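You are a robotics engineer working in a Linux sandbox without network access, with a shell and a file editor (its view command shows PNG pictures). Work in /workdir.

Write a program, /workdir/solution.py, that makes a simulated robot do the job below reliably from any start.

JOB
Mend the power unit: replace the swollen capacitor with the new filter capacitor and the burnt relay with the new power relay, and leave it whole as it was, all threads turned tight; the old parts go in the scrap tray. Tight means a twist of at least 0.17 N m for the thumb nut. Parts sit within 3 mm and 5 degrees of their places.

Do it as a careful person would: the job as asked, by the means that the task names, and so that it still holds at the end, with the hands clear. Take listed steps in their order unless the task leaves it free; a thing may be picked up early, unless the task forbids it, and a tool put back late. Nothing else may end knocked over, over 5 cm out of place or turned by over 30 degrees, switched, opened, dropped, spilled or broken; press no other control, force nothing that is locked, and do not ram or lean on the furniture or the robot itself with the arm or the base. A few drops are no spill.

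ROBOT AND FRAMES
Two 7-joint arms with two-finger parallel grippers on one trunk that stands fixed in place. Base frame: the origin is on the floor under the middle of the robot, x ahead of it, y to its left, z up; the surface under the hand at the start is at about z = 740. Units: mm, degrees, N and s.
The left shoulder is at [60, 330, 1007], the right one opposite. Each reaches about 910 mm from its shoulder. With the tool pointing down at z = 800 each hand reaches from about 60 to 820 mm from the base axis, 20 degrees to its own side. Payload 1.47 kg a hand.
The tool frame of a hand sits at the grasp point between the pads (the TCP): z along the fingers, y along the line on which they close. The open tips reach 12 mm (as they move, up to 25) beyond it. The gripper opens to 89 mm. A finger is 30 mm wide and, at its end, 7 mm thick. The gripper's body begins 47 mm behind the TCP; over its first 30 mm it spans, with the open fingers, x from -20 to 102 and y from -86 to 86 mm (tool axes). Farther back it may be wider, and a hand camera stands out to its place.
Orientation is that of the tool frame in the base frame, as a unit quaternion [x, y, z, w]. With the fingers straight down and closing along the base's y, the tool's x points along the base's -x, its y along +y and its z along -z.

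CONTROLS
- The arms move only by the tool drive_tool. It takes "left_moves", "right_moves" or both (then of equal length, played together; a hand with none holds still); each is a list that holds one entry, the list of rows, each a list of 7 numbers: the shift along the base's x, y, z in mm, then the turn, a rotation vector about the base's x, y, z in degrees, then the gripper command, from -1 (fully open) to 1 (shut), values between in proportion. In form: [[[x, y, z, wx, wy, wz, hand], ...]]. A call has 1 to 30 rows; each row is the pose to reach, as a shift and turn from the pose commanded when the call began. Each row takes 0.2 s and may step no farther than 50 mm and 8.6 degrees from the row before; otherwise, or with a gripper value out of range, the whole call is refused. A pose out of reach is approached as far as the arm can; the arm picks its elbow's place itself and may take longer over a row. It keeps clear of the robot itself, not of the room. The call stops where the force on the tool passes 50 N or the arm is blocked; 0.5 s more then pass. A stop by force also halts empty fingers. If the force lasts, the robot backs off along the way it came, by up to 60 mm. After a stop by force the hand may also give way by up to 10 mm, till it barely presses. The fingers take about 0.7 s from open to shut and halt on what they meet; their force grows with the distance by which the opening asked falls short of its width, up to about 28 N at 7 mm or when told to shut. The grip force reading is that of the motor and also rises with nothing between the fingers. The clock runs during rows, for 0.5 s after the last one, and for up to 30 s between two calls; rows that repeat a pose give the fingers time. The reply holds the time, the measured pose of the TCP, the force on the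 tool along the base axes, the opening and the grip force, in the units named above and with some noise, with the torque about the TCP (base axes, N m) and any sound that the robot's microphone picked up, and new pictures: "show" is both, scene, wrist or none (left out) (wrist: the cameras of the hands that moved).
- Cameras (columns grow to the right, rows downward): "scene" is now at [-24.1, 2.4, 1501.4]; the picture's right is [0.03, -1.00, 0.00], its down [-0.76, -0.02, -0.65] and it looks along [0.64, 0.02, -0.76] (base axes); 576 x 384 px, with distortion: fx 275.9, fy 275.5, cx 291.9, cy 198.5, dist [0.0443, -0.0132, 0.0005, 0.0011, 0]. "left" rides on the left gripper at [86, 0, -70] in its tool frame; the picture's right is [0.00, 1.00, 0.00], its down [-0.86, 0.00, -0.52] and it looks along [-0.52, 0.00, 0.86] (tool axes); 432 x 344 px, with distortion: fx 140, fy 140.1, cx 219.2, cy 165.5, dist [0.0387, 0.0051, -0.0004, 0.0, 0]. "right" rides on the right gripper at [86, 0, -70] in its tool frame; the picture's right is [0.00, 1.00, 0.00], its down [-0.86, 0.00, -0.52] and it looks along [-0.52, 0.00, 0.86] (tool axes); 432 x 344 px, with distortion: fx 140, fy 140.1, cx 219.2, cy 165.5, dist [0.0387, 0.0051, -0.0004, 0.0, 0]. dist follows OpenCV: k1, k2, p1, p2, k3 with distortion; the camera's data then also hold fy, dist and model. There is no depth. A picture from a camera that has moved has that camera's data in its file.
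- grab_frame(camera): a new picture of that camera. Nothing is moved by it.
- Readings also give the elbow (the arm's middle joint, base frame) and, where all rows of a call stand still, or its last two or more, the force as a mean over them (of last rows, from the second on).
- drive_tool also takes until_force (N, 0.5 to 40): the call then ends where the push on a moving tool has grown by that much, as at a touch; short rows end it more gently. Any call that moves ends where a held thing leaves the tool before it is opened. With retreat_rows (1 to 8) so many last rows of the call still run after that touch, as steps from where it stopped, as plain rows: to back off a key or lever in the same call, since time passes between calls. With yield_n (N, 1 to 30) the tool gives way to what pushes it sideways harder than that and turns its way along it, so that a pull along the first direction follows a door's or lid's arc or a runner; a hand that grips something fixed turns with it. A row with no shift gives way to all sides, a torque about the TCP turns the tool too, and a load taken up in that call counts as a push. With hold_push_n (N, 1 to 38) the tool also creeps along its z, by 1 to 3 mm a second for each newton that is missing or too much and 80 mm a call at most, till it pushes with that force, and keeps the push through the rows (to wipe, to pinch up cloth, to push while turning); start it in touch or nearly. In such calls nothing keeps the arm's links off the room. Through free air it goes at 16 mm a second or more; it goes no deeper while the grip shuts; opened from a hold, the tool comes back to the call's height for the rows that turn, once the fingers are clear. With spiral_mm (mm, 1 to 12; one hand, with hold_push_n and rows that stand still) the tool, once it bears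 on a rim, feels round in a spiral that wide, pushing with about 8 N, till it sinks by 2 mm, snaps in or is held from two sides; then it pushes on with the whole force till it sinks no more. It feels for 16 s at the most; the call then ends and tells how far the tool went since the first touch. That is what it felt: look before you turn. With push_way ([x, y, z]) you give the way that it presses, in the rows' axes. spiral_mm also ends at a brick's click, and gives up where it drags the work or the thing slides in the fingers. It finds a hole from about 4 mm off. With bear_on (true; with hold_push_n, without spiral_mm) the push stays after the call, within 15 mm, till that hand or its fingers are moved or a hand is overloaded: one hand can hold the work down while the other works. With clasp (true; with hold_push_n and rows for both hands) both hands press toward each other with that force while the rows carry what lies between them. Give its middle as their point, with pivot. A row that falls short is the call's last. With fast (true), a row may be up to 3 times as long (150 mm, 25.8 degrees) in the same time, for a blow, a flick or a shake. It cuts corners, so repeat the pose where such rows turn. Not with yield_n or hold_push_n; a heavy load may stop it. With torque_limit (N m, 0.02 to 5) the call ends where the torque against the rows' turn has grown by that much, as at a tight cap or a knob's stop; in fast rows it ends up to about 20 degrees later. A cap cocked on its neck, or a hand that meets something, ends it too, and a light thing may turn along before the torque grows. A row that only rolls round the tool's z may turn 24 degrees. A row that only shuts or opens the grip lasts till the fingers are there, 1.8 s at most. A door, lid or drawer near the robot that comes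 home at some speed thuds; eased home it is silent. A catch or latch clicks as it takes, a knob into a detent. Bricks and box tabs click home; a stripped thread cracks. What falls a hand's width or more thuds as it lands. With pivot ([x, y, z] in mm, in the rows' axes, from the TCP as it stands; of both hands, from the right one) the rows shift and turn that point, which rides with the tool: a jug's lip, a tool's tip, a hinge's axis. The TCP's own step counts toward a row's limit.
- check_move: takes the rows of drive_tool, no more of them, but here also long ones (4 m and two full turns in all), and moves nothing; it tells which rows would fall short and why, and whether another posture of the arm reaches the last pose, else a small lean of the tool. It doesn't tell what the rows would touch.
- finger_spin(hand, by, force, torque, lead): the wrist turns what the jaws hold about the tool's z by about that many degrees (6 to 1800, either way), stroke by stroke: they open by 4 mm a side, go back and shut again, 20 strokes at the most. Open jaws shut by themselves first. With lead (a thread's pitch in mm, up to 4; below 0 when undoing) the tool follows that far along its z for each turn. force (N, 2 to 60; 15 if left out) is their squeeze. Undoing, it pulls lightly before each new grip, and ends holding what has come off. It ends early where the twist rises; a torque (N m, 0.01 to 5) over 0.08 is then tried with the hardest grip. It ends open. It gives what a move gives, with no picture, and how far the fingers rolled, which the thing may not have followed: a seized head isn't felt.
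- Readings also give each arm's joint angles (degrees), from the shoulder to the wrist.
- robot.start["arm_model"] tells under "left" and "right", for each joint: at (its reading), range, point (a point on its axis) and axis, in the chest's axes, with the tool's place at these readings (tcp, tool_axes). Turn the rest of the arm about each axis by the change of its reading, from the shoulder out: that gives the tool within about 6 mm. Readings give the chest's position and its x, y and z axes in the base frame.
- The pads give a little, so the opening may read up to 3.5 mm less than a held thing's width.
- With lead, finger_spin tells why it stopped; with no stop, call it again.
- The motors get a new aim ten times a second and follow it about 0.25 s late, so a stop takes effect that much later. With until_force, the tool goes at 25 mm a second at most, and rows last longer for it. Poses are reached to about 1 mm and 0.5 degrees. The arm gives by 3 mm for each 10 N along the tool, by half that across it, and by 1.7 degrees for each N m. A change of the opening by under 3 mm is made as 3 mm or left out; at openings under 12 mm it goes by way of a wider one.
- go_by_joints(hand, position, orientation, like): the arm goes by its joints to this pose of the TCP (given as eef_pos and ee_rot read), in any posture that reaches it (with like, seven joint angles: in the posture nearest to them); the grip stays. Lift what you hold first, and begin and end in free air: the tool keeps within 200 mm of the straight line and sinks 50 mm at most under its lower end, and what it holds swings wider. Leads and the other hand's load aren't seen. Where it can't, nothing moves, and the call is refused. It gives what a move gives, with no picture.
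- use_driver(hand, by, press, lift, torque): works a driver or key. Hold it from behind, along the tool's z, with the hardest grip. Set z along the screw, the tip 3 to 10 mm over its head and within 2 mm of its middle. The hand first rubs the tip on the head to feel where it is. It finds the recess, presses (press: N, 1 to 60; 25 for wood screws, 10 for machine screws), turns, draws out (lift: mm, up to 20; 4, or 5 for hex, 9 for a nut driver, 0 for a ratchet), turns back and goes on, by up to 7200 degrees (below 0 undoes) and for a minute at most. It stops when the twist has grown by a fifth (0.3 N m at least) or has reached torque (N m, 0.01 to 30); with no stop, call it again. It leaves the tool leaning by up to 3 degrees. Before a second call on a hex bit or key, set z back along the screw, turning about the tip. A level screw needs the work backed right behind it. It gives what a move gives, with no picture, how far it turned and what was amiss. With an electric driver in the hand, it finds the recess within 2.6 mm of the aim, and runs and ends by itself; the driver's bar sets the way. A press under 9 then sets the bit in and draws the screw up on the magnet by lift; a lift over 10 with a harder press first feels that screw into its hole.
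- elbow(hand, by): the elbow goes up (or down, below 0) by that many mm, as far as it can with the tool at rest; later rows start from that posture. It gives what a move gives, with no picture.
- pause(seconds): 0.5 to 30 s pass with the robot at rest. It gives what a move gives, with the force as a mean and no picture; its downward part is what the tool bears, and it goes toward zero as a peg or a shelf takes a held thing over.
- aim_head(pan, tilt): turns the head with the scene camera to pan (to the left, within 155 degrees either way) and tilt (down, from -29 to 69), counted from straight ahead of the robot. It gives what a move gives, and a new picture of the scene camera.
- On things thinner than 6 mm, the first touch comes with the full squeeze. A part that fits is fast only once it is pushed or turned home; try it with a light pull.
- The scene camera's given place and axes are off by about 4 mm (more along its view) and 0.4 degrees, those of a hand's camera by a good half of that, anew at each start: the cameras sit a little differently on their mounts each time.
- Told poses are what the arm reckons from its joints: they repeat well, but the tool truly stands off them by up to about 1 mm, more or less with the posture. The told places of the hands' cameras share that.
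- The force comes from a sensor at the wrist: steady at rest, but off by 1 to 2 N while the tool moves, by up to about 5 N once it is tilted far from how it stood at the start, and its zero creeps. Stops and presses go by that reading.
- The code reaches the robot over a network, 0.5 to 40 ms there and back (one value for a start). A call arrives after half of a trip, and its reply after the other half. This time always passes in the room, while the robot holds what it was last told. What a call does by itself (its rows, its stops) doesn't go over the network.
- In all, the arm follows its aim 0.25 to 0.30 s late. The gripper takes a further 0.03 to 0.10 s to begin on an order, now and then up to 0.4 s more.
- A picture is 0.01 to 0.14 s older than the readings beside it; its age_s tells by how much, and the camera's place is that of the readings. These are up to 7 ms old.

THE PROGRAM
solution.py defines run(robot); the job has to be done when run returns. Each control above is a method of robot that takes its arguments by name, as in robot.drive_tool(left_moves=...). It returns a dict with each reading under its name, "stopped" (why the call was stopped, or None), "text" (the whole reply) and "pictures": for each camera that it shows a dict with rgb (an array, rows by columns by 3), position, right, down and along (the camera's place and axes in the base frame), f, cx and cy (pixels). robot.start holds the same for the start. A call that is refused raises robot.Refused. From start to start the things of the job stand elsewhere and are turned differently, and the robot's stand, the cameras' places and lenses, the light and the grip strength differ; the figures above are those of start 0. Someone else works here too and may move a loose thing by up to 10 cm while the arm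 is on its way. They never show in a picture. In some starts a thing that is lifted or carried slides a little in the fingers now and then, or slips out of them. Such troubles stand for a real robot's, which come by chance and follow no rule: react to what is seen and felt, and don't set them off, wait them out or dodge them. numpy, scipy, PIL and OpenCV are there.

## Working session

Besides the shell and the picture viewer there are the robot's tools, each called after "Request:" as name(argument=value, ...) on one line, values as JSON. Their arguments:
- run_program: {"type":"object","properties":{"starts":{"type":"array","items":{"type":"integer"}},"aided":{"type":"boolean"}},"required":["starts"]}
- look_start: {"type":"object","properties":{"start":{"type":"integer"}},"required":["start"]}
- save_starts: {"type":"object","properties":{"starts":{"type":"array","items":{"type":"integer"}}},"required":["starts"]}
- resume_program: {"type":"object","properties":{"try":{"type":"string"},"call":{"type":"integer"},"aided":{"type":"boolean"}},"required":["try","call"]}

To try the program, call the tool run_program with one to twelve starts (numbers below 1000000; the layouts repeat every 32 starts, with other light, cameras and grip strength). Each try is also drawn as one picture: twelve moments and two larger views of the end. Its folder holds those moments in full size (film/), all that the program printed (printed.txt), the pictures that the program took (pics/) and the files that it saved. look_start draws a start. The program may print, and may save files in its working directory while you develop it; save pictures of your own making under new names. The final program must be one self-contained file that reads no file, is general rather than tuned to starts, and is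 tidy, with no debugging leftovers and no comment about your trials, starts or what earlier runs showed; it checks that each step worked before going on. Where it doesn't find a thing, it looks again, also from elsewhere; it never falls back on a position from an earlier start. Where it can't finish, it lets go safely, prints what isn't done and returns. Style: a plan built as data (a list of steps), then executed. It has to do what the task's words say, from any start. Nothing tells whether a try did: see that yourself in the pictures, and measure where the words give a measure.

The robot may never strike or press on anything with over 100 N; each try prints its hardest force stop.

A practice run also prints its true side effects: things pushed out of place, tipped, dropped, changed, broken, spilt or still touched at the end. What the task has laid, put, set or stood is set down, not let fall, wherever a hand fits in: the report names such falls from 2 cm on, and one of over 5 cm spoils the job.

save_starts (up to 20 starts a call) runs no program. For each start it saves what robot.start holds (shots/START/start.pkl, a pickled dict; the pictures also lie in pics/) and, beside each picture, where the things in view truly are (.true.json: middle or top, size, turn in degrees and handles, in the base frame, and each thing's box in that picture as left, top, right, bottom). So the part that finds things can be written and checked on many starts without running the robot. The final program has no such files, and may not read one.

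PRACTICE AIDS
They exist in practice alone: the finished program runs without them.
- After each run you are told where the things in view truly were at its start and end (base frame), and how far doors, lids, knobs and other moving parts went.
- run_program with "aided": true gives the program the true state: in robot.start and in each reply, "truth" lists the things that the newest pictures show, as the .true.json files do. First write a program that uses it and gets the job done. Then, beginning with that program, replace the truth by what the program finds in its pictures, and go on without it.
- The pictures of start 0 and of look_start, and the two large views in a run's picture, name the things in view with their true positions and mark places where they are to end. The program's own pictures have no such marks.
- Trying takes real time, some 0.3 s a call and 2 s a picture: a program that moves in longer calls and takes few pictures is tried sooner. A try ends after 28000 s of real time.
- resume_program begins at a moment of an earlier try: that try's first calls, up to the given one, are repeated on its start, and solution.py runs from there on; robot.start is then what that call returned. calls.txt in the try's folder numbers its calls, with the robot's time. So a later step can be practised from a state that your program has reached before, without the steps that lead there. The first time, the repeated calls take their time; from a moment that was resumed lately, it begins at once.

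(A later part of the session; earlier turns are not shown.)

```bash
cd /workdir; cat dev/src/25_view.py dev/src/27_things.py
```

```text
# ---------------------------------------------------------------- pictures

NOMINAL_MOUNT = shift(86, 0, -70) @ turn(y=-31.12) @ turn(z=90)

# Hue (middle, half width), and the ranges of saturation and of brightness against the picture's highlights.
COLOURS = {
    "table": ((195, 30), (0.04, 0.24), (0.6, 9)),
    "slate": ((215, 14), (0.20, 0.60), (0.12, 0.85)),
    "blue": ((228, 12), (0.33, 9), (0.10, 9)),
    "orange": ((23, 13), (0.38, 9), (0.22, 9)),
    "red": ((0, 10), (0.45, 9), (0.22, 9)),
    "yellow": ((51, 11), (0.30, 9), (0.40, 9)),
    "brass": ((42, 12), (0.30, 9), (0.22, 9)),
    "brown": ((33, 22), (0.13, 0.68), (-9, 0.8)),
    "grey": ((0, 999), (-9, 0.2), (0.2, 0.78)),
    "silver": ((0, 999), (-9, 0.28), (0.25, 9)),
    "white": ((0, 999), (-9, 0.055), (0.85, 9)),
    "black": ((0, 999), (-9, 9), (-9, 0.28)),
}
# How much a match proves, for colours that the surroundings have as well.
PROOF = {"silver": 0.05, "black": 0.6}


def ramp(value, width):
    return np.clip(0.5 + value / width, 0, 1)


class View:
    """A hand camera's picture and the camera's pose (x right, y down, z along the view)."""

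    def __init__(self, picture, tool, width, mount):
        rgb = np.asarray(picture["rgb"], np.float32)
        body = rgb[-34:, 170:270].mean((0, 1))
        rgb = rgb * (body.mean() / body)
        self.rgb = rgb / np.percentile(rgb[:260].max(-1), 88)
        self.lens = np.array([[picture["f"], 0, picture["cx"] - 0.5],
                              [0, picture.get("fy", picture["f"]), picture["cy"] - 0.5], [0, 0, 1]])
        self.dist = np.array(picture.get("dist", np.zeros(5)), float)
        self.tool, self.width, self.pose = tool, width, tool @ mount
        self.eye = self.pose[:3, 3]
        self.hsv = cv2.cvtColor(cv2.GaussianBlur(self.rgb, (0, 0), 0.7), cv2.COLOR_RGB2HSV)
        self.clear = np.zeros(rgb.shape[:2], np.float32)
        self.clear[2:-2, 2:-2] = 1
        self.maps = {}

    def pixels(self, points):
        """Where points of the base frame show in the picture."""
        local = (np.asarray(points, float) - self.eye) @ self.pose[:3, :3]
        x, y = np.moveaxis(np.clip(local[..., :2] / np.maximum(local[..., 2:], 1e-3), -3, 3), -1, 0)
        k1, k2, p1, p2, k3 = self.dist
        r2 = x * x + y * y
        scale = 1 + np.minimum(r2, 4) * (k1 + np.minimum(r2, 4) * (k2 + k3 * np.minimum(r2, 4)))
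        bent = np.stack([x * scale + 2 * p1 * x * y + p2 * (r2 + 2 * x * x),
                         y * scale + p1 * (r2 + 2 * y * y) + 2 * p2 * x * y], -1)
        return bent * self.lens.diagonal()[:2] + self.lens[:2, 2]

    def on_level(self, pixels, z):
        """The points at height z that show at these pixels."""
        pixels = np.asarray(pixels, float)
        straight = cv2.undistortPoints(pixels.reshape(-1, 1, 2), self.lens, self.dist).reshape(pixels.shape)
        rays = np.concatenate([straight, np.ones_like(straight[..., :1])], -1) @ self.pose[:3, :3].T
        return self.eye + rays * (z - self.eye[2]) / np.minimum(rays[..., 2:], -1e-3)

    def without(self, hulls):
        """A copy in which whatever lies in line with each of these sets of corners counts as hidden."""
        view = copy.copy(self)
        view.clear, view.maps = self.clear.copy(), {}
        for points in hulls:
            hull = cv2.convexHull(np.round(self.pixels(points)).astype(np.int32))
            cv2.fillConvexPoly(view.clear, hull, 0)
            cv2.polylines(view.clear, [hull], True, 0, 2)
        return view

    def without_hand(self):
        tip, half = tip_reach(self.width), self.width / 2
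        pad = [(0, 0), (7.5, 0), (12, 14), (0, 46), (15, 46)]
        link = [(2, 34), (20, 34), (2, 66), (86 - half, tip + 62)]
        hulls = [[(x, side * (half + out), tip - back) for out, back in outline for x in (-FINGER_HALF, FINGER_HALF)]
                 for outline in (pad, link) for side in (-1, 1)]
        hulls.append([(x, y, -57) for x in (0, 53) for y in (-60, 60)])
        return self.without([carry(self.tool, hull) for hull in hulls])

    def colour(self, name):
        """For each pixel up to 1 where it has that colour, less than 0 where it hasn't, and 0 where it is hidden."""
        if name.startswith("not "):
            return 0.4 * self.clear - self.colour(name[4:])
        if name not in self.maps:
            (hue, hues), (pale, rich), (dim, bright) = COLOURS[name]
            h, s, v = np.moveaxis(self.hsv, -1, 0)
            match = (ramp(hues - np.abs(wrap(h - hue)), 6) * ramp(s - pale, 0.04 + 0.15 * max(pale, 0))
                     * ramp(rich - s, 0.08) * ramp(v - dim, 0.1) * ramp(bright - v, 0.12))
            self.maps[name] = (((0.6 + PROOF.get(name, 1)) * match - 0.6) * self.clear).astype(np.float32)
        return self.maps[name]

    @staticmethod
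    def read(image, pixels, method=cv2.INTER_LINEAR):
        """The image's values at pixels given as a table of rows and columns."""
        return cv2.remap(image, pixels.astype(np.float32), None, method, borderMode=cv2.BORDER_CONSTANT)

    def shows(self, name, points):
        """The colour's agreement at points of the base frame, given as a table of rows and columns."""
        return self.read(self.colour(name), self.pixels(points))


# ---------------------------------------------------------------- fitting shapes to pictures

def nudged(pose, pivot, axes, nudges):
    """The pose after each row of nudges: a shift along the axes and a turn about them at the pivot."""
    nudges, pivot, axes = np.atleast_2d(nudges), carry(pose, pivot), axes[:3, :3]
    turns = Rot.from_rotvec(nudges[:, 3:] @ axes.T, degrees=True).as_matrix()
    poses = np.tile(np.eye(4), (len(nudges), 1, 1))
    poses[:, :3, :3] = turns @ pose[:3, :3]
    poses[:, :3, 3] = pivot + nudges[:, :3] @ axes.T + turns @ (pose[:3, 3] - pivot)
    return poses


def likeness(shape, poses, views):
    """How well the shape's colours agree with the pictures at each pose, from -1 to 1."""
    poses = np.reshape(poses, (-1, 4, 4))
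    turns = poses[:, :3, :3].transpose(0, 2, 1)
    points, normals = shape.spots[:, 0] @ turns + poses[:, None, :3, 3], shape.spots[:, 1] @ turns
    score, total = np.zeros(len(poses)), np.zeros(len(poses))
    for view in views:
        toward = view.eye - points
        areas = np.maximum(np.sum(normals * toward, -1), 0) / np.sum(toward * toward, -1) ** 1.5
        pixels = view.pixels(points)
        for name in np.unique(shape.colours):
            chosen = shape.colours == name
            score += np.sum(areas[:, chosen] * view.read(view.colour(name), pixels[:, chosen]), 1)
        total += np.sum(areas * (0.4 + 0.6 * view.read(view.clear, pixels)), 1)
    return score / max(total.max(), 1e-9)


def seek(shape, pose, views, spread, axes=LEVEL, rounds=9, count=140):
    """Search round a pose for the one where the colours agree best. Gives it and its likeness."""
    random, spread = np.random.default_rng(1), np.array(spread, float)
    middle, reach = np.zeros(6), spread
    for _ in range(rounds):
        nudges = np.vstack([middle, middle + reach * random.normal(size=(count, 6))])
        far = np.sum((nudges / np.maximum(spread, 1e-9)) ** 2, 1)
        scores = likeness(shape, nudged(pose, shape.middle, axes, nudges), views) - 0.002 * far
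        best = nudges[np.argsort(-scores)[:count // 12]]
        middle, reach = best[:count // 30].mean(0), 0.3 * reach + 0.8 * best.std(0)
    found = nudged(pose, shape.middle, axes, middle)[0]
    return found, likeness(shape, found, views)[0]


# Blur spreads the bright side of an edge into the dark one, by up to so many pixels.
GLARE = 0.8


def edge_offsets(shape, pose, view, reach):
    """The shape's points on edges in sight, their normals in the picture, and where the picture has an edge."""
    eye = carry(inv(pose), view.eye)
    points, _, first, second, _ = np.moveaxis(shape.edges, 1, 0)
    facing = np.array([np.sum(normal * unit_vector(eye - points), 1) for normal in (first, second)])
    crease = (np.sum(first * second, 1) < 0.7) & (facing.min(0) > 0.2)
    shown = (((facing[0] > 0) ^ (facing[1] > 0)) | crease) & ~hidden(points, eye, shape.solids)
    pixels = view.pixels(carry(pose, points))
    shown &= view.read(view.clear, pixels[None])[0] > 0.9
    (points, ways, _, _, warm), pixels = np.moveaxis(shape.edges[shown], 1, 0), pixels[shown]
    if not shown.any():
        return points, pixels, np.zeros(0), np.zeros(0)
    along = unit_vector(view.pixels(carry(pose, points + 0.5 * ways)) - pixels)
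    across = along[:, ::-1] * (1, -1)
    sense = np.sign(np.sum((view.pixels(carry(pose, points + 0.5 * unit_vector(warm))) - pixels) * across, 1))
    steps = np.arange(-reach - 1, reach + 1.01, 0.5)
    scan = pixels[:, None] + steps[:, None] * across[:, None]
    profile = sum(view.read(view.rgb, scan + side * along[:, None], cv2.INTER_CUBIC) for side in (-1, 0, 1)) / 3
    profile = cv2.GaussianBlur(profile, (5, 1), 1.0, borderType=cv2.BORDER_REPLICATE)
    slope = np.linalg.norm(profile[:, 2:] - profile[:, :-2], axis=-1)
    warmth = (profile[..., 0] - profile[..., 2]) / (np.abs(profile[..., 0] + profile[..., 2]) + 0.08)
    before, here, after = slope[:, :-2], slope[:, 1:-1], slope[:, 2:]
    peaks = here * (here >= before) * (here > after)
    peaks *= ramp(sense[:, None] * (warmth[:, 4:] - warmth[:, :-4]) + 0.015, 0.06)
    rows, best = np.arange(len(points)), np.argmax(peaks * np.exp(-(steps[2:-2] / reach) ** 2), 1)
    bend = np.minimum(before + after - 2 * here, -1e-6)[rows, best]
    offsets = steps[2:-2][best] + np.clip(0.25 * (before - after)[rows, best] / bend, -0.25, 0.25)
    one, other = np.maximum([profile[rows, best].sum(1), profile[rows, best + 4].sum(1)], 0.01)
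    offsets -= GLARE * (one - other) / (one + other)
    return points, across, offsets, peaks[rows, best] ** 2 / (peaks[rows, best] ** 2 + 0.04 ** 2)


def snap(shape, pose, views, spread, axes=LEVEL, reaches=(3, 3, 2, 2, 1.5, 1.5, 1.5)):
    """Move a nearly right pose till the shape's edges lie on the pictures'. Gives it and the share that do."""
    nudge, share = np.zeros(6), 0.0
    prior = 1 / np.maximum(spread, 1e-3) ** 2
    for reach in reaches:
        poses = nudged(pose, shape.middle, axes, nudge + np.vstack([np.zeros(6), 0.01 * np.eye(6)]))
        rows = []
        for view in views:
            points, across, offsets, trust = edge_offsets(shape, poses[0], view, reach)
            pixels = view.pixels([carry(each, points) for each in poses])
            rows.append(np.c_[np.sum((pixels[1:] - pixels[0]) * across, -1).T / 0.01, offsets, trust])
        rows = np.vstack(rows)
        slopes, offsets, trust, step = rows[:, :6], rows[:, 6], rows[:, 7], np.zeros(6)
        for scale in (0.6 * reach, 0.35 * reach, 0.3 * reach):
            weights = trust / (1 + ((offsets - slopes @ step) / scale) ** 2) ** 2
            step = np.linalg.solve(slopes.T * weights @ slopes + np.diag(prior),
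                                   slopes.T @ (weights * offsets) - prior * nudge)
        nudge += step
        share = np.sum(trust * (np.abs(offsets - slopes @ step) < 0.75)) / max(len(trust), 20)
    return nudged(pose, shape.middle, axes, nudge)[0], share


def find_mount(picture, width):
    """How a hand's camera truly sits, from where its own fingers show in a picture."""
    view, pads = View(picture, np.eye(4), width, NOMINAL_MOUNT), pad_shape(width)
    rough, _ = seek(pads, np.eye(4), [view], (2, 2, 1, 0, 0, 0), NOMINAL_MOUNT)
    fine, share = snap(pads, rough, [view], (3, 3, 4, 0, 0, 0), NOMINAL_MOUNT, (4, 3, 3, 2, 2, 1.5, 1.5))
    return inv(fine) @ NOMINAL_MOUNT, share


def grid(x, y, z, step):
    """A table of level points that covers these ranges."""
    return np.stack(np.broadcast_arrays(np.arange(*x, step)[:, None], np.arange(*y, step), z), -1)


def find_table(views):
    """The ranges of x and y that the table's top covers, or None."""
    points = grid((150, 1100), (-700, 900), TABLE, 5)
    top = np.max([view.shows("table", points) for view in views], 0) > 0.3
    _, labels, sizes, _ = cv2.connectedComponentsWithStats(cv2.morphologyEx(
        top.astype(np.uint8), cv2.MORPH_OPEN, np.ones((5, 5))))
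    if len(sizes) < 2 or sizes[1:, cv2.CC_STAT_AREA].max() < 3000:
        return None
    x, y, _ = points[labels == 1 + sizes[1:, cv2.CC_STAT_AREA].argmax()].T
    return tuple(np.percentile(x, [0.3, 99.7])), tuple(np.percentile(y, [0.3, 99.7]))


def search(thing, rests, views, x, y, level):
    """Look for a thing that rests within these ranges. Gives the few poses where its colours agree best."""
    shape, step, tried, found = thing.shape, thing.size / 5, [], []
    for rest in rests:
        anchor = carry(rest, shape.spots[shape.colours == thing.colour, 0].mean(0))
        cells = grid(x, y, level + anchor[2], step)
        if not cells.size:
            break
        cells = cells[np.max([view.shows(thing.colour, cells) for view in views], 0) > 0.05]
        turned = np.array([turn(z=yaw) @ shift(*-anchor) @ rest for yaw in thing.yaws])
        tried += [shift(*cell) @ turned for cell in cells[::1 + len(cells) // 300]]
    if not tried:
        return found
    tried = np.concatenate(tried)
    scores = likeness(shape, tried, views)
    while len(found) < 6 and scores.max() > 0:
        pose = tried[scores.argmax()]
        found.append(seek(shape, pose, views, (0.6 * step, 0.6 * step, 0, 0, 0, 9), rounds=6, count=90)[0])
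        alike = np.einsum("nab,ab->n", tried[:, :3, :3], pose[:3, :3]) > 2.4
        scores[alike & (np.linalg.norm((tried - pose)[:, :3, 3], axis=1) < thing.size)] = -1
    return found


# ---------------------------------------------------------------- the things of the job

def pad_shape(width):
    """The outlines of the finger pads in the tool frame; they tell how the camera sits on its mount."""
    pads = NOTHING
    for side in (-1, 1):
        outline = (line((15, 1.5 * side, -1), (15, 5 * side, -1), (1, 0, 0), step=0.6)
                   + line((15, 7.85 * side, -3), (15, 7.85 * side, -11), (1, 0, 0), step=1.6)
                   + line((15, 8.8 * side, -18), (15, 8.8 * side, -32), (1, 0, 0), step=2)
                   + line((11, 0.45 * side, 0), (-10, 0.45 * side, 0), (0, -side, 0), step=2)
                   + line((-14.9, 0, -4), (-14.9, 0, -34), (0, -side, 0), step=2)
                   + face(rectangle((-15, 15), (-40, 0)), 0, "black", side).placed(turn(x=90))
                   + face(rectangle((0, 40), sorted((0, 8 * side))), 15, "black").placed(turn(y=90)))
        pads += outline.placed(shift(0, side * width / 2, tip_reach(width)))
    return pads


# The unit's frame lies on the table under its middle, with y toward the transformer.
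STUD = shift(0, -48, 0)
BASE_TOP, SOCKET_TOP, STUD_TOP = 27.0, 36.8, 90.0
SOCKETS = (patch(square(13.8), SOCKET_TOP, "cream", 1.5).placed(STUD @ shift(x=-31))
           + patch(rectangle((-11.9, 11.9), (-14.8, 14.8)), SOCKET_TOP, "cream", 1.5).placed(STUD @ shift(x=31)))
UNIT = (prism(rectangle((-66.7, 66.7), (-94.7, 94.7)), (3, BASE_TOP), "slate", step=4).edges_only()
        + face(rectangle((-37, 66), (-16, 10)), BASE_TOP, "slate", step=8)
        + face(rectangle((-66, -38), (-16, 7)), BASE_TOP, "slate", step=8)
        + face(rectangle((40, 66), (10, 94)), BASE_TOP, "slate", step=8)
        + face(rectangle((-66, 66), (-94, -79)), BASE_TOP, "slate", step=8)
        + face(rectangle((-66, 66), (84, 94)), BASE_TOP, "slate", step=8)
        + patch(rectangle((-58, -40), (11, 81)), BASE_TOP, "yellow", 4)
        + patch(rectangle((-10, 10), (22, 76)), 81, None, 5)
        + face(rectangle((-30, -17), (31, 65)), 74, "brass", step=5) + SOCKETS.edges_only()
        + solid((-67, 67), (-95, 95), (3, BASE_TOP)) + solid((-15, 15), (17, 80), (BASE_TOP, 81))
        + solid((-33, 33), (28, 68), (BASE_TOP + 8, 74)) + solid((-3, 3), (-3, 3), (BASE_TOP, STUD_TOP)).placed(STUD))

# A part's frame lies under the middle of its body, with z from the pins to the head and the key mark toward -y.
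CAPACITOR = prism(circle(15), (0, 35.2), "blue", None, "blue") + patch(circle(12.3, 24), 36, "silver")
STRIPE = sum((line((2.8 * side, -14.8, 4), (2.8 * side, -14.8, 33), (0.17 * side, -1, 0), step=1.5, warm=(-side, 0, 0))
              for side in (-1, 1)), NOTHING)
RELAY = (prism(square(13), (4, 29.6), "orange", "orange", rims=(1,))
         + prism(square(13), (0, 4), "black", None, "black", rims=(0,))
         + sum((line((13, -12, 4), (13, 12, 4), (1, 0, 0)).placed(turn(z=angle)) for angle in (0, 90, 180, 270)),
               NOTHING))
OLD_CAPACITOR = prism(circle(15), (0, 36), "brown", "brown", "brown")
OLD_RELAY = prism(square(13), (0, 30), "brown", "brown", "black")
NUT = prism(circle(11, 28), (4, 13), "brass", "brass", "brass", step=2) + patch(circle(3.2, 10), 13, None, 2)
VENTS = [side * x for side in (-1, 1) for x in (20, 27, 34, 41, 48)]
GUARD = sum((patch(rectangle((x - 1.5, x + 1.5), (-17.5, 17.5)), 56, None, 6) for x in VENTS),
            prism(rectangle((-58, 58), (-28, 28)), (0, 56), "grey", "grey", step=4, rims=(1,)))
TRAY_FLOOR = 4.0
TRAY = sum((solid((-65, 65), sorted((46 * side, 50 * side)), (0, 22))
            + solid(sorted((61 * side, 65 * side)), (-50, 50), (0, 22)) for side in (-1, 1)),
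           prism(rectangle((-63, 63), (-48, 48)), (0, 22), "red", "red", step=7, rims=(1,))
           + solid((-65, 65), (-50, 50), (0, TRAY_FLOOR)))
POSTER_LEAN = turn(y=-60)
POSTER = ((patch(rectangle((0, 297), (-210, 210)), 0, None, 12)
           + face(rectangle((0, 60), (-210, 210)), 0, "not table", step=14)
           + solid((0, 297), (-210, 210), (-40, 0))).placed(POSTER_LEAN)
          + face(rectangle((-36, 0), (-250, 250)), 0, "table", step=14)
          + face(rectangle((0, 45), (210, 270)), 0, "table", step=10)
          + face(rectangle((0, 45), (-270, -210)), 0, "table", step=10))
PINS = 8.0
OFFER_HOLD = 10.5
LEAN = 25.0


class Thing:
    """A thing on the table: how it looks, the room that it takes, and where it was last seen."""

    def __init__(self, name, shape, colour, size, bounds=None, yaws=range(0, 360, 15)):
        self.name, self.shape, self.colour, self.size = name, shape, colour, size
        self.bounds, self.rests, self.yaws = bounds or shape.solids, [LEVEL], yaws
        self.seen, self.recalled, self.holder, self.fitted, self.fell = None, None, None, False, False

    @property
    def pose(self):
        return self.seen

    @property
    def middle(self):
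        return carry(self.pose, self.bounds[0].pose[:3, 3])

    def boxes(self, frame=LEVEL):
        return [] if self.pose is None else [Box(frame @ self.pose @ pose, half) for pose, half in self.bounds]


class Piece(Thing):
    """A thing that belongs on the unit, at its home. It is either fitted there, held, or lies loose.

    It is picked up for one of three purposes: to use it, to move it elsewhere, or to tip it onto a better face.
    """

    def __init__(self, name, shape, colour, extent, unit, home, fitted, depth, pins=0.0, is_round=False):
        x, y, z = extent
        super().__init__(name, shape, colour, y, [box(LEVEL, (-x / 2, x / 2), (-y / 2, y / 2), (0, z))])
        self.unit, self.home, self.fitted, self.is_new = unit, STUD @ home, fitted, not fitted
        self.width, self.length, self.depth, self.pins, self.is_round = y, z, depth, pins, is_round
        self.grip, self.purpose, self.up = None, None, UP
        self.rests = [shift(z=pins), shift(z=z) @ turn(y=180), shift(z=y / 2) @ turn(x=-90)]
        if x != y:
            self.rests.append(shift(z=x / 2) @ turn(y=90))

    @property
    def pose(self):
        if self.holder:
            return self.holder.pose @ self.grip
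        return self.place if self.fitted else self.seen

    @property
    def place(self):
        return None if self.unit.pose is None else self.unit.pose @ self.home

    @property
    def top(self):
        return self.face_toward(self.pose[2, :3])

    def face_toward(self, direction):
        """The normal, in its own frame, of the part of its surface that faces most in this direction."""
        if abs(unit_vector(direction)[2]) > 0.7:
            return np.sign(direction[2]) * UP
        angle = heading(direction)
        return turn(z=angle if self.is_round else 90 * round(angle / 90))[:3, 0]

    def span(self, normal):
        """How far it is from that face to the opposite one."""
        return self.width if self.is_round and abs(normal[2]) < 0.1 else 2 * np.abs(normal) @ self.bounds[0].half

    def tips_left(self, top):
        """How often it has to be tipped before it can be used, if this face is up."""
        if self.pins:
            return int(self.is_new and abs(top[2]) > 0.5)
        return 0 if top[2] > 0.5 else 1 if abs(top[2]) < 0.5 and (self.is_round or abs(top[0]) > 0.5) else 2

    def tipped(self, tool):
        """The face that is up once it has been tipped by a hand that takes it at this slanting pose."""
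        toward = -tool[:3, 2] @ self.pose[:3, :3]
        return self.face_toward(toward - toward @ self.top * self.top)

    def head_grasp(self, depth=None):
        """The tool pose, in its own frame, at which the fingertips reach this far down from its head.

        The hand that takes a plug-in part leans toward the robot, as it can't reach the sockets otherwise.
        """
        head = shift(z=self.length - (self.depth if depth is None else depth))
        if self.pins:
            head = head @ shift(x=-6) @ turn(y=-LEAN) @ shift(x=FINGER_HALF) @ turn(z=180)
        return head @ FINGERS_DOWN @ shift(z=-tip_reach(self.width))

    def resting(self, x, y, level, yaw):
        """The pose in which it would rest at this spot once set down, turned by yaw about the vertical."""
        pose = turn(z=yaw) @ aligning(self.pose[:3, :3] @ self.up, UP) @ self.pose
        high = self.span(self.up) / 2 + self.pins * (self.up[2] > 0.5)
        return shift(*(x, y, level + high) - carry(pose, self.bounds[0].pose[:3, 3])) @ pose

    def grasps(self, purpose):
        """Tool poses that take it from above, each with how awkward it is.

        A new part is taken by its pin end for use, with the pins toward the camera, so that its head stands out.
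        """
        top, pose = self.top, self.pose @ self.bounds[0].pose
        if purpose != "move" and (purpose == "tip") != bool(self.tips_left(top)):
            return
        lies, high = abs(top[2]) < 0.5, self.span(top)
        ahead = -UP if lies else np.array([-1.0, 0, 0])
        axes = np.eye(4)
        axes[:3, :3] = np.array([ahead, np.cross(top, ahead), top]).T
        yaws = [yaw for yaw in range(0, 360, 30 if self.is_round and not lies else 90)
                if abs(self.span((axes @ turn(z=yaw))[:3, 1]) - self.width) < 1]
        along, pitches = 0, (0, 15, -15, 30, -30, 45, -45)
        rolls = (0, 12, -12, 24, -24, 36, -36) if lies and self.is_round else (0, 8, -8, 16, -16)
        if purpose == "tip":
            pitches = (45, -45)
        elif purpose == "use" and self.is_new:
            along, yaws, pitches = self.length / 2 - OFFER_HOLD + FINGER_HALF, (0,), (0, 12, 22)
        elif purpose == "use" and not self.pins:
            pitches = rolls = (0,)
        depth = min(26, high - (3 if self.pins else 1.5)) - high / 2
        for yaw, pitch, roll in itertools.product(yaws, pitches, rolls):
            dip = FINGER_HALF * np.sin(np.radians(abs(pitch))) + np.sin(np.radians(abs(roll))) * self.width / 4
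            tool = (pose @ axes @ turn(z=yaw) @ shift(x=along) @ turn(x=roll) @ turn(y=pitch) @ turn(x=180)
                    @ shift(z=max(depth - dip, 1) - tip_reach(self.width)))
            backward = purpose == "use" and not (self.pins or self.is_round) and yaw > 0
            if purpose != "tip" or self.tips_left(self.tipped(tool)) < self.tips_left(top):
                yield abs(pitch) + abs(roll) * (1 if self.is_round else 3) + 20 * backward, tool


def read_stripe(view, pose):
    """The turn about a capacitor's axis that brings its frame's -y to the pale stripe, or None."""
    angles = np.arange(-180.0, 180.0, 2.0)
    outward = np.c_[np.sin(np.radians(angles)), -np.cos(np.radians(angles)), 0 * angles]
    points = carry(pose, 15 * outward[:, None] + np.arange(13.0, 33.0)[:, None] * UP)
    facing = np.sum(outward @ pose[:3, :3].T * unit_vector(view.eye - points[:, 0]), 1)
    pixels = view.pixels(points)
    red, _, blue = np.moveaxis(view.read(view.rgb, pixels), -1, 0)
    pale = np.percentile(np.clip(red / np.maximum(blue, 0.05), 0, 1), 30, axis=1)
    shown = (view.read(view.clear, pixels).mean(1) > 0.7) & (facing > 0.25)

    def round_about(values, steps):
        return np.array([np.roll(values, step) for step in steps])

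    flanks = np.maximum(round_about(pale, (9, 10, 11)).mean(0), round_about(pale, (-9, -10, -11)).mean(0))
    contrast = (round_about(pale, range(-5, 6)).mean(0) - flanks) * round_about(shown, range(-11, 12)).all(0)
    return angles[contrast.argmax()] if contrast.max() > 0.2 else None


def read_label(view, pose):
    """The turn about a relay's axis that brings its frame's -y to the dark bar on its head, or None."""
    if unit_vector(view.eye - pose[:3, 3]) @ pose[:3, 2] < 0.5:
        return None
    darkness = []
    for angle in (0, 90, 180, 270):
        points = carry(pose @ turn(z=angle), grid((-8, 8.1), (-13.5, -6.9), 29.6, 0.25))
        across = np.median(view.read(view.rgb[..., 0], view.pixels(points), cv2.INTER_CUBIC), 0)
        darkness.append(max(min(across[:at].max(), across[at:at + 10].max()) / across[at] - 1 for at in range(6, 17)))
    second, first = np.sort(darkness)[-2:]
    return 90.0 * np.argmax(darkness) if first > second + 0.04 else None
```

```bash
cd /workdir; cat dev/src/30_arm.py dev/src/40_rig.py
```

```text
# ---------------------------------------------------------------- moving an arm

class Arm:
    """One arm: its latest readings, and moves that keep it clear of the room."""

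    LINK_MARGIN = 18.0

    def __init__(self, rig, side):
        self.rig, self.side = rig, side
        self.chain = Chain(rig.reply, side)
        self.aim = self.pose
        self.command = -1.0
        self.held = None
        self.mounts = []

    def _reading(self, name):
        return self.rig.reply[f"{self.side}_{name}"]

    @property
    def pose(self):
        pose = shift(*self._reading("eef_pos"))
        pose[:3, :3] = Rot.from_quat(self._reading("ee_rot")).as_matrix()
        return pose

    @property
    def joints(self):
        return np.array(self._reading("joint angles"))

    @property
    def width(self):
        return self._reading("width")

    @property
    def force(self):
        return np.array(self.rig.reply.get(f"{self.side}_mean force", self._reading("force")))

    @property
    def torque(self):
        return np.array(self._reading("ft_torque"))

    @property
    def other(self):
        return self.rig.left if self.side == "right" else self.rig.right

    @property
    def parked(self):
        return apart(self.aim, self.rig.home(self)) < 1

    def view_of(self, picture):
        """The view of a picture just taken. Pictures with the open, empty hand also tell how the camera sits."""
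        if self.width > OPEN - 3 and len(self.mounts) < 6:
            self.mounts.append(find_mount(picture, self.width))
        mounts, shares = map(np.array, zip(*self.mounts))
        return View(picture, self.pose, self.width, np.average(mounts, 0, (shares + 0.01) ** 8)).without_hand()

    def look(self):
        self.rest(1)
        return self.view_of(self.rig.robot.grab_frame(camera=self.side)["pictures"][self.side])

    def move(self, *goals, step=30.0, hold=0, **options):
        """Go straight from pose to pose. Tells why the move was stopped, or None."""
        poses = [pose for a, b in zip((self.aim,) + goals, goals) for pose in poses_between(a, b, step, 7.5)]
        while poses:
            now, poses = poses[:24], poses[24:]
            rows = [[*(pose - self.aim)[:3, 3], *rotvec(pose @ inv(self.aim)), self.command] for pose in now]
            rows += rows[-1:] * (0 if poses else hold)
            stopped = self.rig.call("drive_tool", **{self.side + "_moves": [np.array(rows).tolist()]}, **options)
            if stopped and "row's line" in stopped:
                way = (now[-1] - self.aim)[:3, 3]
                share = np.clip((self.pose - self.aim)[:3, 3] @ way / max(way @ way, 1e-9), 0, 1)
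                self.aim = shift(*way * share) @ self.aim
            elif stopped or any("out of reach" in key for key in self.rig.reply):
                self.aim = self.pose
                stopped = stopped or "out of reach"
            else:
                self.aim = at_height(now[-1], self.pose[2, 3]) if "hold_push_n" in options else now[-1]
            if stopped:
                return stopped
        return None

    def go(self, goal, step=30.0, hold=0):
        """A straight move through free air."""
        self._check(self.move(goal, step=step, hold=hold))

    def _check(self, stopped):
        self.rig.check_holds()
        if stopped:
            raise Slipped(f"the {self.side} hand was stopped: {stopped}")

    def feel(self, goal, force=4.0, step=5.0):
        """Go toward a pose till something is touched. Tells how many mm of the way were left."""
        stopped = self.move(goal, step=step, until_force=force)
        self._check(stopped and "force on the tool changed" not in stopped and stopped)
        return float(np.linalg.norm((goal - self.pose)[:3, 3])) if stopped else 0.0

    def rest(self, rows=3):
        """Stand still for a moment, which gives the force as a mean."""
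        self.move(self.aim, hold=rows - 1)

    def steady_force(self):
        self.rest()
        return self.force

    def open(self, width=OPEN):
        self.command = float(np.clip(1 - 2 * width / OPEN, -1, 1))
        for rows in (1, 3):
            if abs(self.width - width) > 2.5:
                self.rest(rows)
        if self.held:
            self.held.seen, self.held.holder, self.held = self.held.pose, None, None

    def shut(self):
        self.command = 1.0
        self.move(self.aim)
        self.rest(2)
        return self.width

    def hold(self, piece, pose=None, purpose="use"):
        """Note that the piece, at this pose, is now in this hand, where the fingers have centred it."""
        piece.up = piece.tipped(self.pose) if purpose == "tip" else piece.top if pose is None else UP
        middle = piece.bounds[0].pose
        grip = inv(self.pose) @ (piece.pose if pose is None else pose) @ middle
        grip = aligning(grip[:3, :3] @ piece.face_toward(grip[1, :3]), (0, 1, 0)) @ grip
        grip[1, 3] = 0
        piece.grip, piece.holder, piece.purpose, self.held = grip @ inv(middle), self, purpose, piece
        piece.fitted = piece.fell = False

    def grips(self, piece):
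        return -4.5 < self.width - piece.width < 4

    def spin(self, **options):
        stopped = self.rig.call("finger_spin", hand=self.side, **options)
        self.aim = self.pose
        self.command = 1.0 if self._reading("gripper_force") > 8 else 1 - 2 * self.width / OPEN
        return stopped or ""

    def balls(self, width=None):
        """Balls in the tool frame that cover the hand and what it holds."""
        balls = hand_balls(self.width if width is None else width)
        if not self.held:
            return balls
        (pose, half), pins = self.held.bounds[0], self.held.pins
        points = np.vstack([corners(Box(pose, half - 5)), corners(Box(pose, (half - 5) * (0.3, 1, 1))),
                            [(0, 0, 5 - pins)]])
        return np.vstack([balls, np.c_[carry(self.held.grip, points), np.full(len(points), 6)]])

    def hand_gap(self, poses, boxes, width=None):
        """How far the hand stays from the boxes at these tool poses."""
        balls = self.balls(width)
        return (distance_to(boxes, np.array([carry(pose, balls[:, :3]) for pose in poses])) - balls[:, 3]).min()

    def clearance(self, postures, boxes, width=None, shun_other=False):
        """How far each posture stays from the boxes; the links count as padded by their margin."""
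        hand = self.balls(width)
        middles, radii = self.chain.balls(postures.reshape(-1, 7), hand)
        radii = radii + self.LINK_MARGIN * (np.arange(len(radii)) < len(radii) - len(hand))
        gaps = distance_to(boxes, middles) - radii
        if shun_other:
            others, sizes = self.other.chain.balls(self.other.joints, self.other.balls())
            others, sizes = others[0, sizes > 5.8], sizes[sizes > 5.8]
            between = np.linalg.norm(middles[:, :, None] - others, axis=-1) - sizes
            gaps = np.minimum(gaps, between.min(-1) - radii - 8)
        return gaps.min(-1).reshape(postures.shape[:-1])

    def _merits(self, firsts, poses, width):
        """How well each posture for the first pose suits straight moves through the others."""
        way = [pose for a, b in zip(poses, poses[1:]) for pose in poses_between(a, b, 25, 10)]
        paths = self.chain.follow(firsts, [poses[0]] + way)
        gap = self.clearance(paths, self.rig.room(), width, self.other.parked).min(1)
        play = self.chain.play(paths).min(1)
        merit = (np.minimum(gap, 30) + np.minimum(play, 25) + 0.6 * np.minimum(np.abs(paths[..., 5]).min(1), 25)
                 + 0.6 * np.minimum(paths[..., 3].min(1), 45) - 0.25 * np.abs(firsts[:, 2])
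                 - 0.08 * np.abs(firsts[:, 4]) - 0.02 * np.abs(firsts - self.joints).sum(1))
        return np.where((gap > 0) & (play > 7) & (paths[..., 3].min(1) > 18), merit, -np.inf)

    def postures_for(self, poses, width=None):
        """Postures for the first pose from which the others can be reached in straight moves, best first."""
        firsts = self.chain.postures(poses[0], self.joints)
        merits = self._merits(firsts, poses, width) if len(firsts) else np.zeros(0)
        order = np.argsort(-merits)[:np.isfinite(merits).sum()]
        return firsts[order], merits[order]

    def reaches(self, *poses, width=None):
        return len(self.postures_for(poses, width)[0]) > 0

    def _free(self, paths, boxes):
        """Which paths of postures keep away from the boxes and the other arm, as far as their ends allow."""
        gaps = self.clearance(paths, boxes, shun_other=True)
        along = np.linspace(0, 1, paths.shape[1])
        needed = np.minimum(12, np.minimum(gaps[:, :1] - 1 + 15 * along, gaps[:, -1:] - 1 + 15 * (1 - along)))
        return (gaps >= needed).all(1) & (gaps[:, -1] > -8)

    def _low(self, paths):
        """Which paths of postures take the tool no higher, and no nearer to the table's edge, than their ends do."""
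        x, _, z = self.chain.forward(paths.reshape(-1, 7))[0][:, :3, 3].T.reshape(3, len(paths), -1)
        return (x.min(1) > x[:, [0, -1]].min(1) - 20) & (z.max(1) < z[:, [0, -1]].max(1) + 25)

    def _route(self, goal, boxes, low):
        """Postures that lead to the goal posture without coming near anything, or None."""
        start, steps = self.joints, np.linspace(0, 1, 14)[:, None]
        for spread in (0, 8, 16, 28, 40):
            vias = (start + goal) / 2 + spread * self.rig.random.normal(size=(60 if spread else 1, 7))
            vias = vias[self.chain.play(vias) > 3]
            if not len(vias):
                continue
            paths = np.concatenate([start + steps * (vias - start)[:, None],
                                    vias[:, None] + steps * (goal - vias)[:, None]], 1)
            free = self._free(paths, boxes) & (self._low(paths) | (not low))
            if free.any():
                detours = np.linalg.norm(vias - (start + goal) / 2, axis=1)
                return [vias[free][detours[free].argmin()], goal] if spread else [goal]
        return None

    def travel(self, pose, then=(), width=None):
        """Go to a pose in free air, in a posture that also suits the straight moves to follow."""
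        boxes, poses = self.rig.room() + self.rig.obstacles(), [pose, *then]
        for _ in range(3):
            goals, merits = self.postures_for(poses, width)
            straight = self.chain.follow(self.joints, [self.aim] + poses_between(self.aim, pose, 15, 6))
            if (self.chain.play(straight).min() > 6 and self._free(straight, boxes)[0]
                    and self._merits(straight[:, -1], poses, width)[0] > max(merits, default=-1e3) - 14):
                return self.go(pose, 40)
            tries = [(goal, True) for goal in goals[:3] if self.held] + [(goal, False) for goal in goals[:8]]
            route = next(filter(None, (self._route(goal, boxes, low) for goal, low in tries)), None)
            if route and self._follow(route, pose):
                return None
        raise Slipped(f"the {self.side} arm has no free way to {np.round(pose[:3, 3])}")

    def _follow(self, route, end):
        """Go through the postures of a route in short legs. Tells whether the robot took them all."""
        for target in route:
            start = self.joints
            legs = int(np.ceil(np.max(np.abs(target - start) / [25, 20, 30, 25, 60, 40, 120]) + 1e-6))
            for leg in range(1, legs + 1):
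                posture = start + (target - start) * leg / legs
                pose = end if leg == legs and target is route[-1] else self.chain.forward(posture)[0][0]
                try:
                    stopped = self.rig.call("go_by_joints", hand=self.side, position=pose[:3, 3].tolist(),
                                            orientation=Rot.from_matrix(pose[:3, :3]).as_quat().tolist(),
                                            like=posture.tolist())
                except self.rig.robot.Refused:
                    return False
                self.aim = self.pose if stopped else pose
                self._check(stopped)
        return True


# ---------------------------------------------------------------- knowing where things are

ON_THE_LEVEL = (3, 3, 0.6, 0.3, 0.3, 5)
ASKEW = (4, 4, 5, 10, 10, 6)
HELD_FAST = (1, 0.3, 1, 0.4, 0.8, 0.5)
SLID = (5, 0.3, 5, 0.4, 1.0, 0.5)
TIPPED = (5, 0.3, 5, 0.4, 8, 0.5)
FOUND = 0.75


class Rig:
    """The robot, and what it knows of the things on the table."""

    def __init__(self, robot):
        self.robot, self.reply = robot, robot.start
        self.left, self.right = Arm(self, "left"), Arm(self, "right")
        self.random = np.random.default_rng(0)
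        self.table, self.overview, self.taken, self.scrap = None, [], [], np.zeros((0, 3))
        self.unit = unit = Thing("power unit", UNIT, "yellow", 40)
        self.tray = Thing("scrap tray", TRAY, "red", 100, yaws=range(0, 180, 15))
        self.poster = Thing("poster", POSTER, "not table", 100, yaws=range(-40, 41, 10))
        capacitor = dict(extent=(30, 30, 36), unit=unit, home=shift(31, 0, 37), depth=22, pins=PINS, is_round=True)
        relay = dict(extent=(26, 26, 30), unit=unit, home=shift(-31, 0, 37), depth=22, pins=PINS)
        self.pieces = {piece.name: piece for piece in (
            Piece("thumb nut", NUT, "brass", (22, 22, 13), unit, shift(z=83), True, 11, is_round=True),
            Piece("guard", GUARD, "grey", (116, 56, 56), unit, shift(z=BASE_TOP), True, 24),
            Piece("swollen capacitor", OLD_CAPACITOR, "brown", fitted=True, **capacitor),
            Piece("burnt relay", OLD_RELAY, "brown", fitted=True, **relay),
            Piece("filter capacitor", CAPACITOR, "blue", fitted=False, **capacitor),
            Piece("power relay", RELAY, "orange", fitted=False, **relay))}
        self.things = [unit, self.tray, self.poster, *self.pieces.values()]

    def call(self, name, **arguments):
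        self.reply = getattr(self.robot, name)(**arguments)
        return self.reply["stopped"]

    def check_holds(self):
        for arm in (self.left, self.right):
            piece = arm.held
            if piece and not arm.grips(piece):
                piece.recalled, piece.fell = piece.pose, True
                piece.seen, piece.holder, arm.held = None, None, None
                raise Slipped(f"the {piece.name} slipped out of the {arm.side} hand")

    def room(self):
        """Boxes for the wall on the table's left, the bench on its right and the poster at its back."""
        (front, _), (right, left) = self.table
        poster = self.poster.boxes() or [box(LEVEL, (front + 380, front + 700), (right, left), (0, 1010))]
        return poster + [box(LEVEL, (-1000, 1500), (left + 40, left + 500), (0, 2200)),
                         box(LEVEL, (front - 220, 1500), (right - 1000, right - 50), (0, 855))]

    def obstacles(self, but=None, floor=25.0):
        """Boxes for the table, with so much clutter on it, and for all that stands there."""
        return [box(LEVEL, *self.table, (TABLE - 40, TABLE + floor))] + [
            each for thing in self.things if thing is not but and not thing.holder for each in thing.boxes()]

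    def _settle(self, thing, pose, views, spread, axes=LEVEL, rough=True):
        """Fit a thing to the views from a rough or a nearly right pose. Gives the pose and a score of up to 2."""
        frame = inv(thing.pose if thing is self.unit and thing.pose is not None else pose)
        others = [each for other in self.things if other is not thing for each in other.boxes(frame)]
        shape = thing.shape + Shape([], [], [], others)
        if rough:
            pose = seek(shape, pose, views, spread, axes, rounds=6)[0]
        pose, share = snap(shape, pose, views, spread, axes)
        return pose, share + likeness(shape, pose, views)[0]

    def _masked(self, views, things, above=0.0):
        """The views without what these things hide, as far as they stand out over that level."""
        hulls = [corners(each) for thing in things for each in thing.boxes()]
        return [view.without([hull for hull in hulls if hull[:, 2].max() > above + 1
                              and (carry(inv(view.pose), hull)[:, 2] > 15).all()]) for view in views]

    def _surfaces(self, thing):
        """Where a thing may rest: ranges of x and y, and a level."""
        x, y = self.table
        yield (self.unit.middle[0] + 80, x[1]) if thing is self.poster else x, y, TABLE
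        if thing.fell:
            is_scrap = thing.pins and not thing.is_new
            for support in [self.unit, self.pieces["guard"]] + [self.tray] * (not is_scrap):
                if support is not thing and support.pose is not None:
                    x, y, z = corners(support.boxes()[0]).T
                    yield (x.min(), x.max()), (y.min(), y.max()), z.max()

    def spot(self, thing, views, near=None):
        """Look for a thing in these views, everywhere or near a point. Tells whether it is there."""
        is_piece, tries = isinstance(thing, Piece), []
        others = [other for other in self.things if other is not thing]
        views = self._masked(views, [other for other in others if other.holder])
        rivals = [other for other in others if not other.fitted or thing is not self.unit]
        rests = thing.rests if thing.fell or (is_piece and thing.pins) else thing.rests[:1]
        for x, y, level in self._surfaces(thing):
            if near is not None:
                x, y = (np.clip((at - 135, at + 135), *ends) for at, ends in zip(near, (x, y)))
            tries += search(thing, rests, self._masked(views, rivals, level), x, y, level)
        if thing.fell:
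            tries += [raised(thing.place, by) for by in (0, 6)]
        fits = [self._settle(thing, pose, views, ON_THE_LEVEL) for pose in tries]
        if thing.pose is not None:
            thing.recalled = thing.pose
            last = thing.pose if is_piece else flat(*thing.pose[:2, 3], yaw=heading(thing.pose[:3, 0]))
            fits += [self._settle(thing, last, views, ON_THE_LEVEL, rough=rough) for rough in (False, True)]
        pose, score = max(fits, key=lambda fit: fit[1], default=(None, 0.0))
        if pose is not None and is_piece and (near is not None or thing.fell):
            askew, other_score = self._settle(thing, pose, views, ASKEW)
            if other_score > score + 0.1:
                pose, score = askew, other_score
        if score <= FOUND:
            thing.seen = None
            return False
        if thing is self.pieces["guard"] and pose[:3, 0] @ thing.recalled[:3, 0] < 0:
            pose = pose @ turn(z=180)
        thing.seen = pose
        if thing.fell and pose[2, 2] > 0.95 and np.linalg.norm((pose - thing.place)[:3, 3] * (1, 1, 0.4)) < 6:
            thing.fitted = True
        return True

    def refine_by_sockets(self, view):
        """Correct the unit's place by its empty sockets alone."""
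        views = self._masked([view], [piece for piece in self.pieces.values() if piece.holder or piece.fitted])
        pose, share = snap(SOCKETS + Shape([], [], [], UNIT.solids), self.unit.pose, views, (1.5, 1.5, 0, 0, 0, 0))
        if share > 0.6:
            self.unit.seen = pose

    def regrip(self, arm, view):
        """Measure how the piece sits in the hand, where it may have slid."""
        piece = arm.held
        piece.grip = inv(arm.pose) @ self.held_pose(piece, view)

    def held_pose(self, piece, view, firm=HELD_FAST):
        """The pose of a held piece. It counts as having slid, or tipped, only if that fits the view clearly better."""
        axes = piece.holder.pose
        best, best_score = self._settle(piece, piece.pose, [view], firm, axes, rough=False)
        for spread, margin in ((SLID, 0.1), (TIPPED, 0.2)):
            pose, score = self._settle(piece, piece.pose, [view], np.maximum(spread, firm), axes)
            if score > best_score + margin:
                best, best_score = pose, score
        return best

    def on_table(self, x, y, z=0.0):
        """The point that lies so far from the middle of the table's front edge."""
        (front, _), sides = self.table
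        return np.array([front + x, np.mean(sides) + y, TABLE + z])

    def home(self, arm):
        """The pose in which a hand is out of the way and overlooks the table."""
        return over(*self.on_table(0, 200 if arm is self.left else -330, 320))

    def park(self, arm):
        if not arm.held and arm.width < OPEN - 3:
            arm.open()
        if not arm.parked:
            arm.travel(self.home(arm))

    def overviews(self):
        """Views of the whole table: first from where the hands park, then from elsewhere."""
        for arm in (self.right, self.left):
            self.park(arm)
        self.overview = [self.left.look(), self.right.look()]
        yield self.overview
        for forward, outward, yaw in ((150, -120, 0), (200, 0, 50), (280, -100, -50), (-60, -100, 0)):
            for arm, side in ((self.left, 1), (self.right, -1)):
                pose = shift(forward, side * outward, -20) @ self.home(arm) @ turn(z=side * yaw)
                if arm.hand_gap([pose], self.room()) > 15 and arm.reaches(pose):
                    arm.travel(pose)
                    yield [arm.look()]
                    self.park(arm)

    def look_at(self, arm, point, distance, yaws=range(0, 360, 45)):
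        """Go and take a picture of a point from close by. Gives the view, or None if the hand can't get there."""
        boxes, poses = self.room() + self.obstacles(), []
        for lean in (0, LEAN):
            above = shift(*point) @ turn(y=-lean) @ shift(z=distance)
            poses += sorted((above @ over(0, 0, 0, yaw) @ shift(x=back) for back in (0, 50) for yaw in yaws),
                            key=lambda pose: np.linalg.norm(rotvec(pose @ inv(arm.aim))) + 2 * apart(pose, above))
        for pose in poses:
            if arm.hand_gap([pose], boxes) > 12 and arm.reaches(pose):
                self.park(arm.other)
                if not arm.held:
                    arm.open()
                arm.travel(pose)
                return arm.look()
        return None

    def _close_views(self, x, y):
        """Views of a spot on the table from opposite sides."""
        for yaws in ((0, 45, -45), (180, 135, -135), (90, -90)):
            arms = (self.left, self.right) if y > self.unit.middle[1] - 150 else (self.right, self.left)
            view = next(filter(None, (self.look_at(arm, (x, y, TABLE), 180, yaws) for arm in arms)), None)
            if view:
                yield [view]

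    def find(self, thing):
        """Make sure that the thing's place is known. Look where it last was, then everywhere, then round the unit."""
        if thing is not self.unit:
            self.find(self.unit)
        if thing.pose is not None:
            return
        searches = [self.overviews()]
        if thing is not self.unit and thing.recalled is not None:
            searches = [self._close_views(*thing.recalled[:2, 3]), *searches, self._close_views(*self.unit.middle[:2])]
        if not any(self.spot(thing, views) for views in itertools.chain(*searches)):
            raise Failed(f"the {thing.name} is nowhere to be seen")

    def measure(self, thing, view):
        """Measure a thing's pose in a close view. Tells how far off it was."""
        before = thing.middle
        if not self.spot(thing, [view], before):
            raise Slipped(f"the {thing.name} isn't where it was")
        return float(np.linalg.norm(thing.middle - before))

    def inspect(self, arm, thing, distance=125.0):
        """Go and measure a thing from close by. Gives the view, or None if the hand can't get there."""
        self.find(thing)
        view = self.look_at(arm, thing.middle, distance)
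        if view:
            self.measure(thing, view)
        return view

    def free_poses(self, piece, wish, yaws):
        """Poses in which the piece would rest on bare table with room round it, the most wished for first."""
        (front, back), (right, left) = self.table
        points, found = grid((front + 10, back), (right + 10, left - 10), TABLE, 5), []
        bare = np.max([view.shows("table", points) for view in self.overview], 0) > 0.1
        bare &= distance_to(self.obstacles(piece, floor=-30) + self.room() + self.taken, points + 8 * UP) > 8
        middle, half = piece.bounds[0]
        for rank, yaw in enumerate(yaws):
            pose, footprint = piece.resting(0, 0, TABLE, yaw), np.zeros((45, 45), np.uint8)
            outline = corners(Box(pose @ middle, np.maximum(half + 14, 40)))[:, 1::-1] / 5 + 22
            cv2.fillConvexPoly(footprint, cv2.convexHull(outline.round().astype(np.int32)), 1)
            roomy = cv2.erode(bare.astype(np.uint8), footprint, borderType=cv2.BORDER_CONSTANT, borderValue=0)
            spare = 5 * cv2.distanceTransform(roomy, cv2.DIST_L2, 3)[::3, ::3]
            found += [(np.linalg.norm(spot - wish) + 15 * rank - 6 * min(extra, 30), shift(*spot) @ pose)
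                      for spot, extra in zip(points[::3, ::3, :2][spare > 0], spare[spare > 0])]
        return [pose for _, pose in sorted(found, key=lambda each: each[0])]
```

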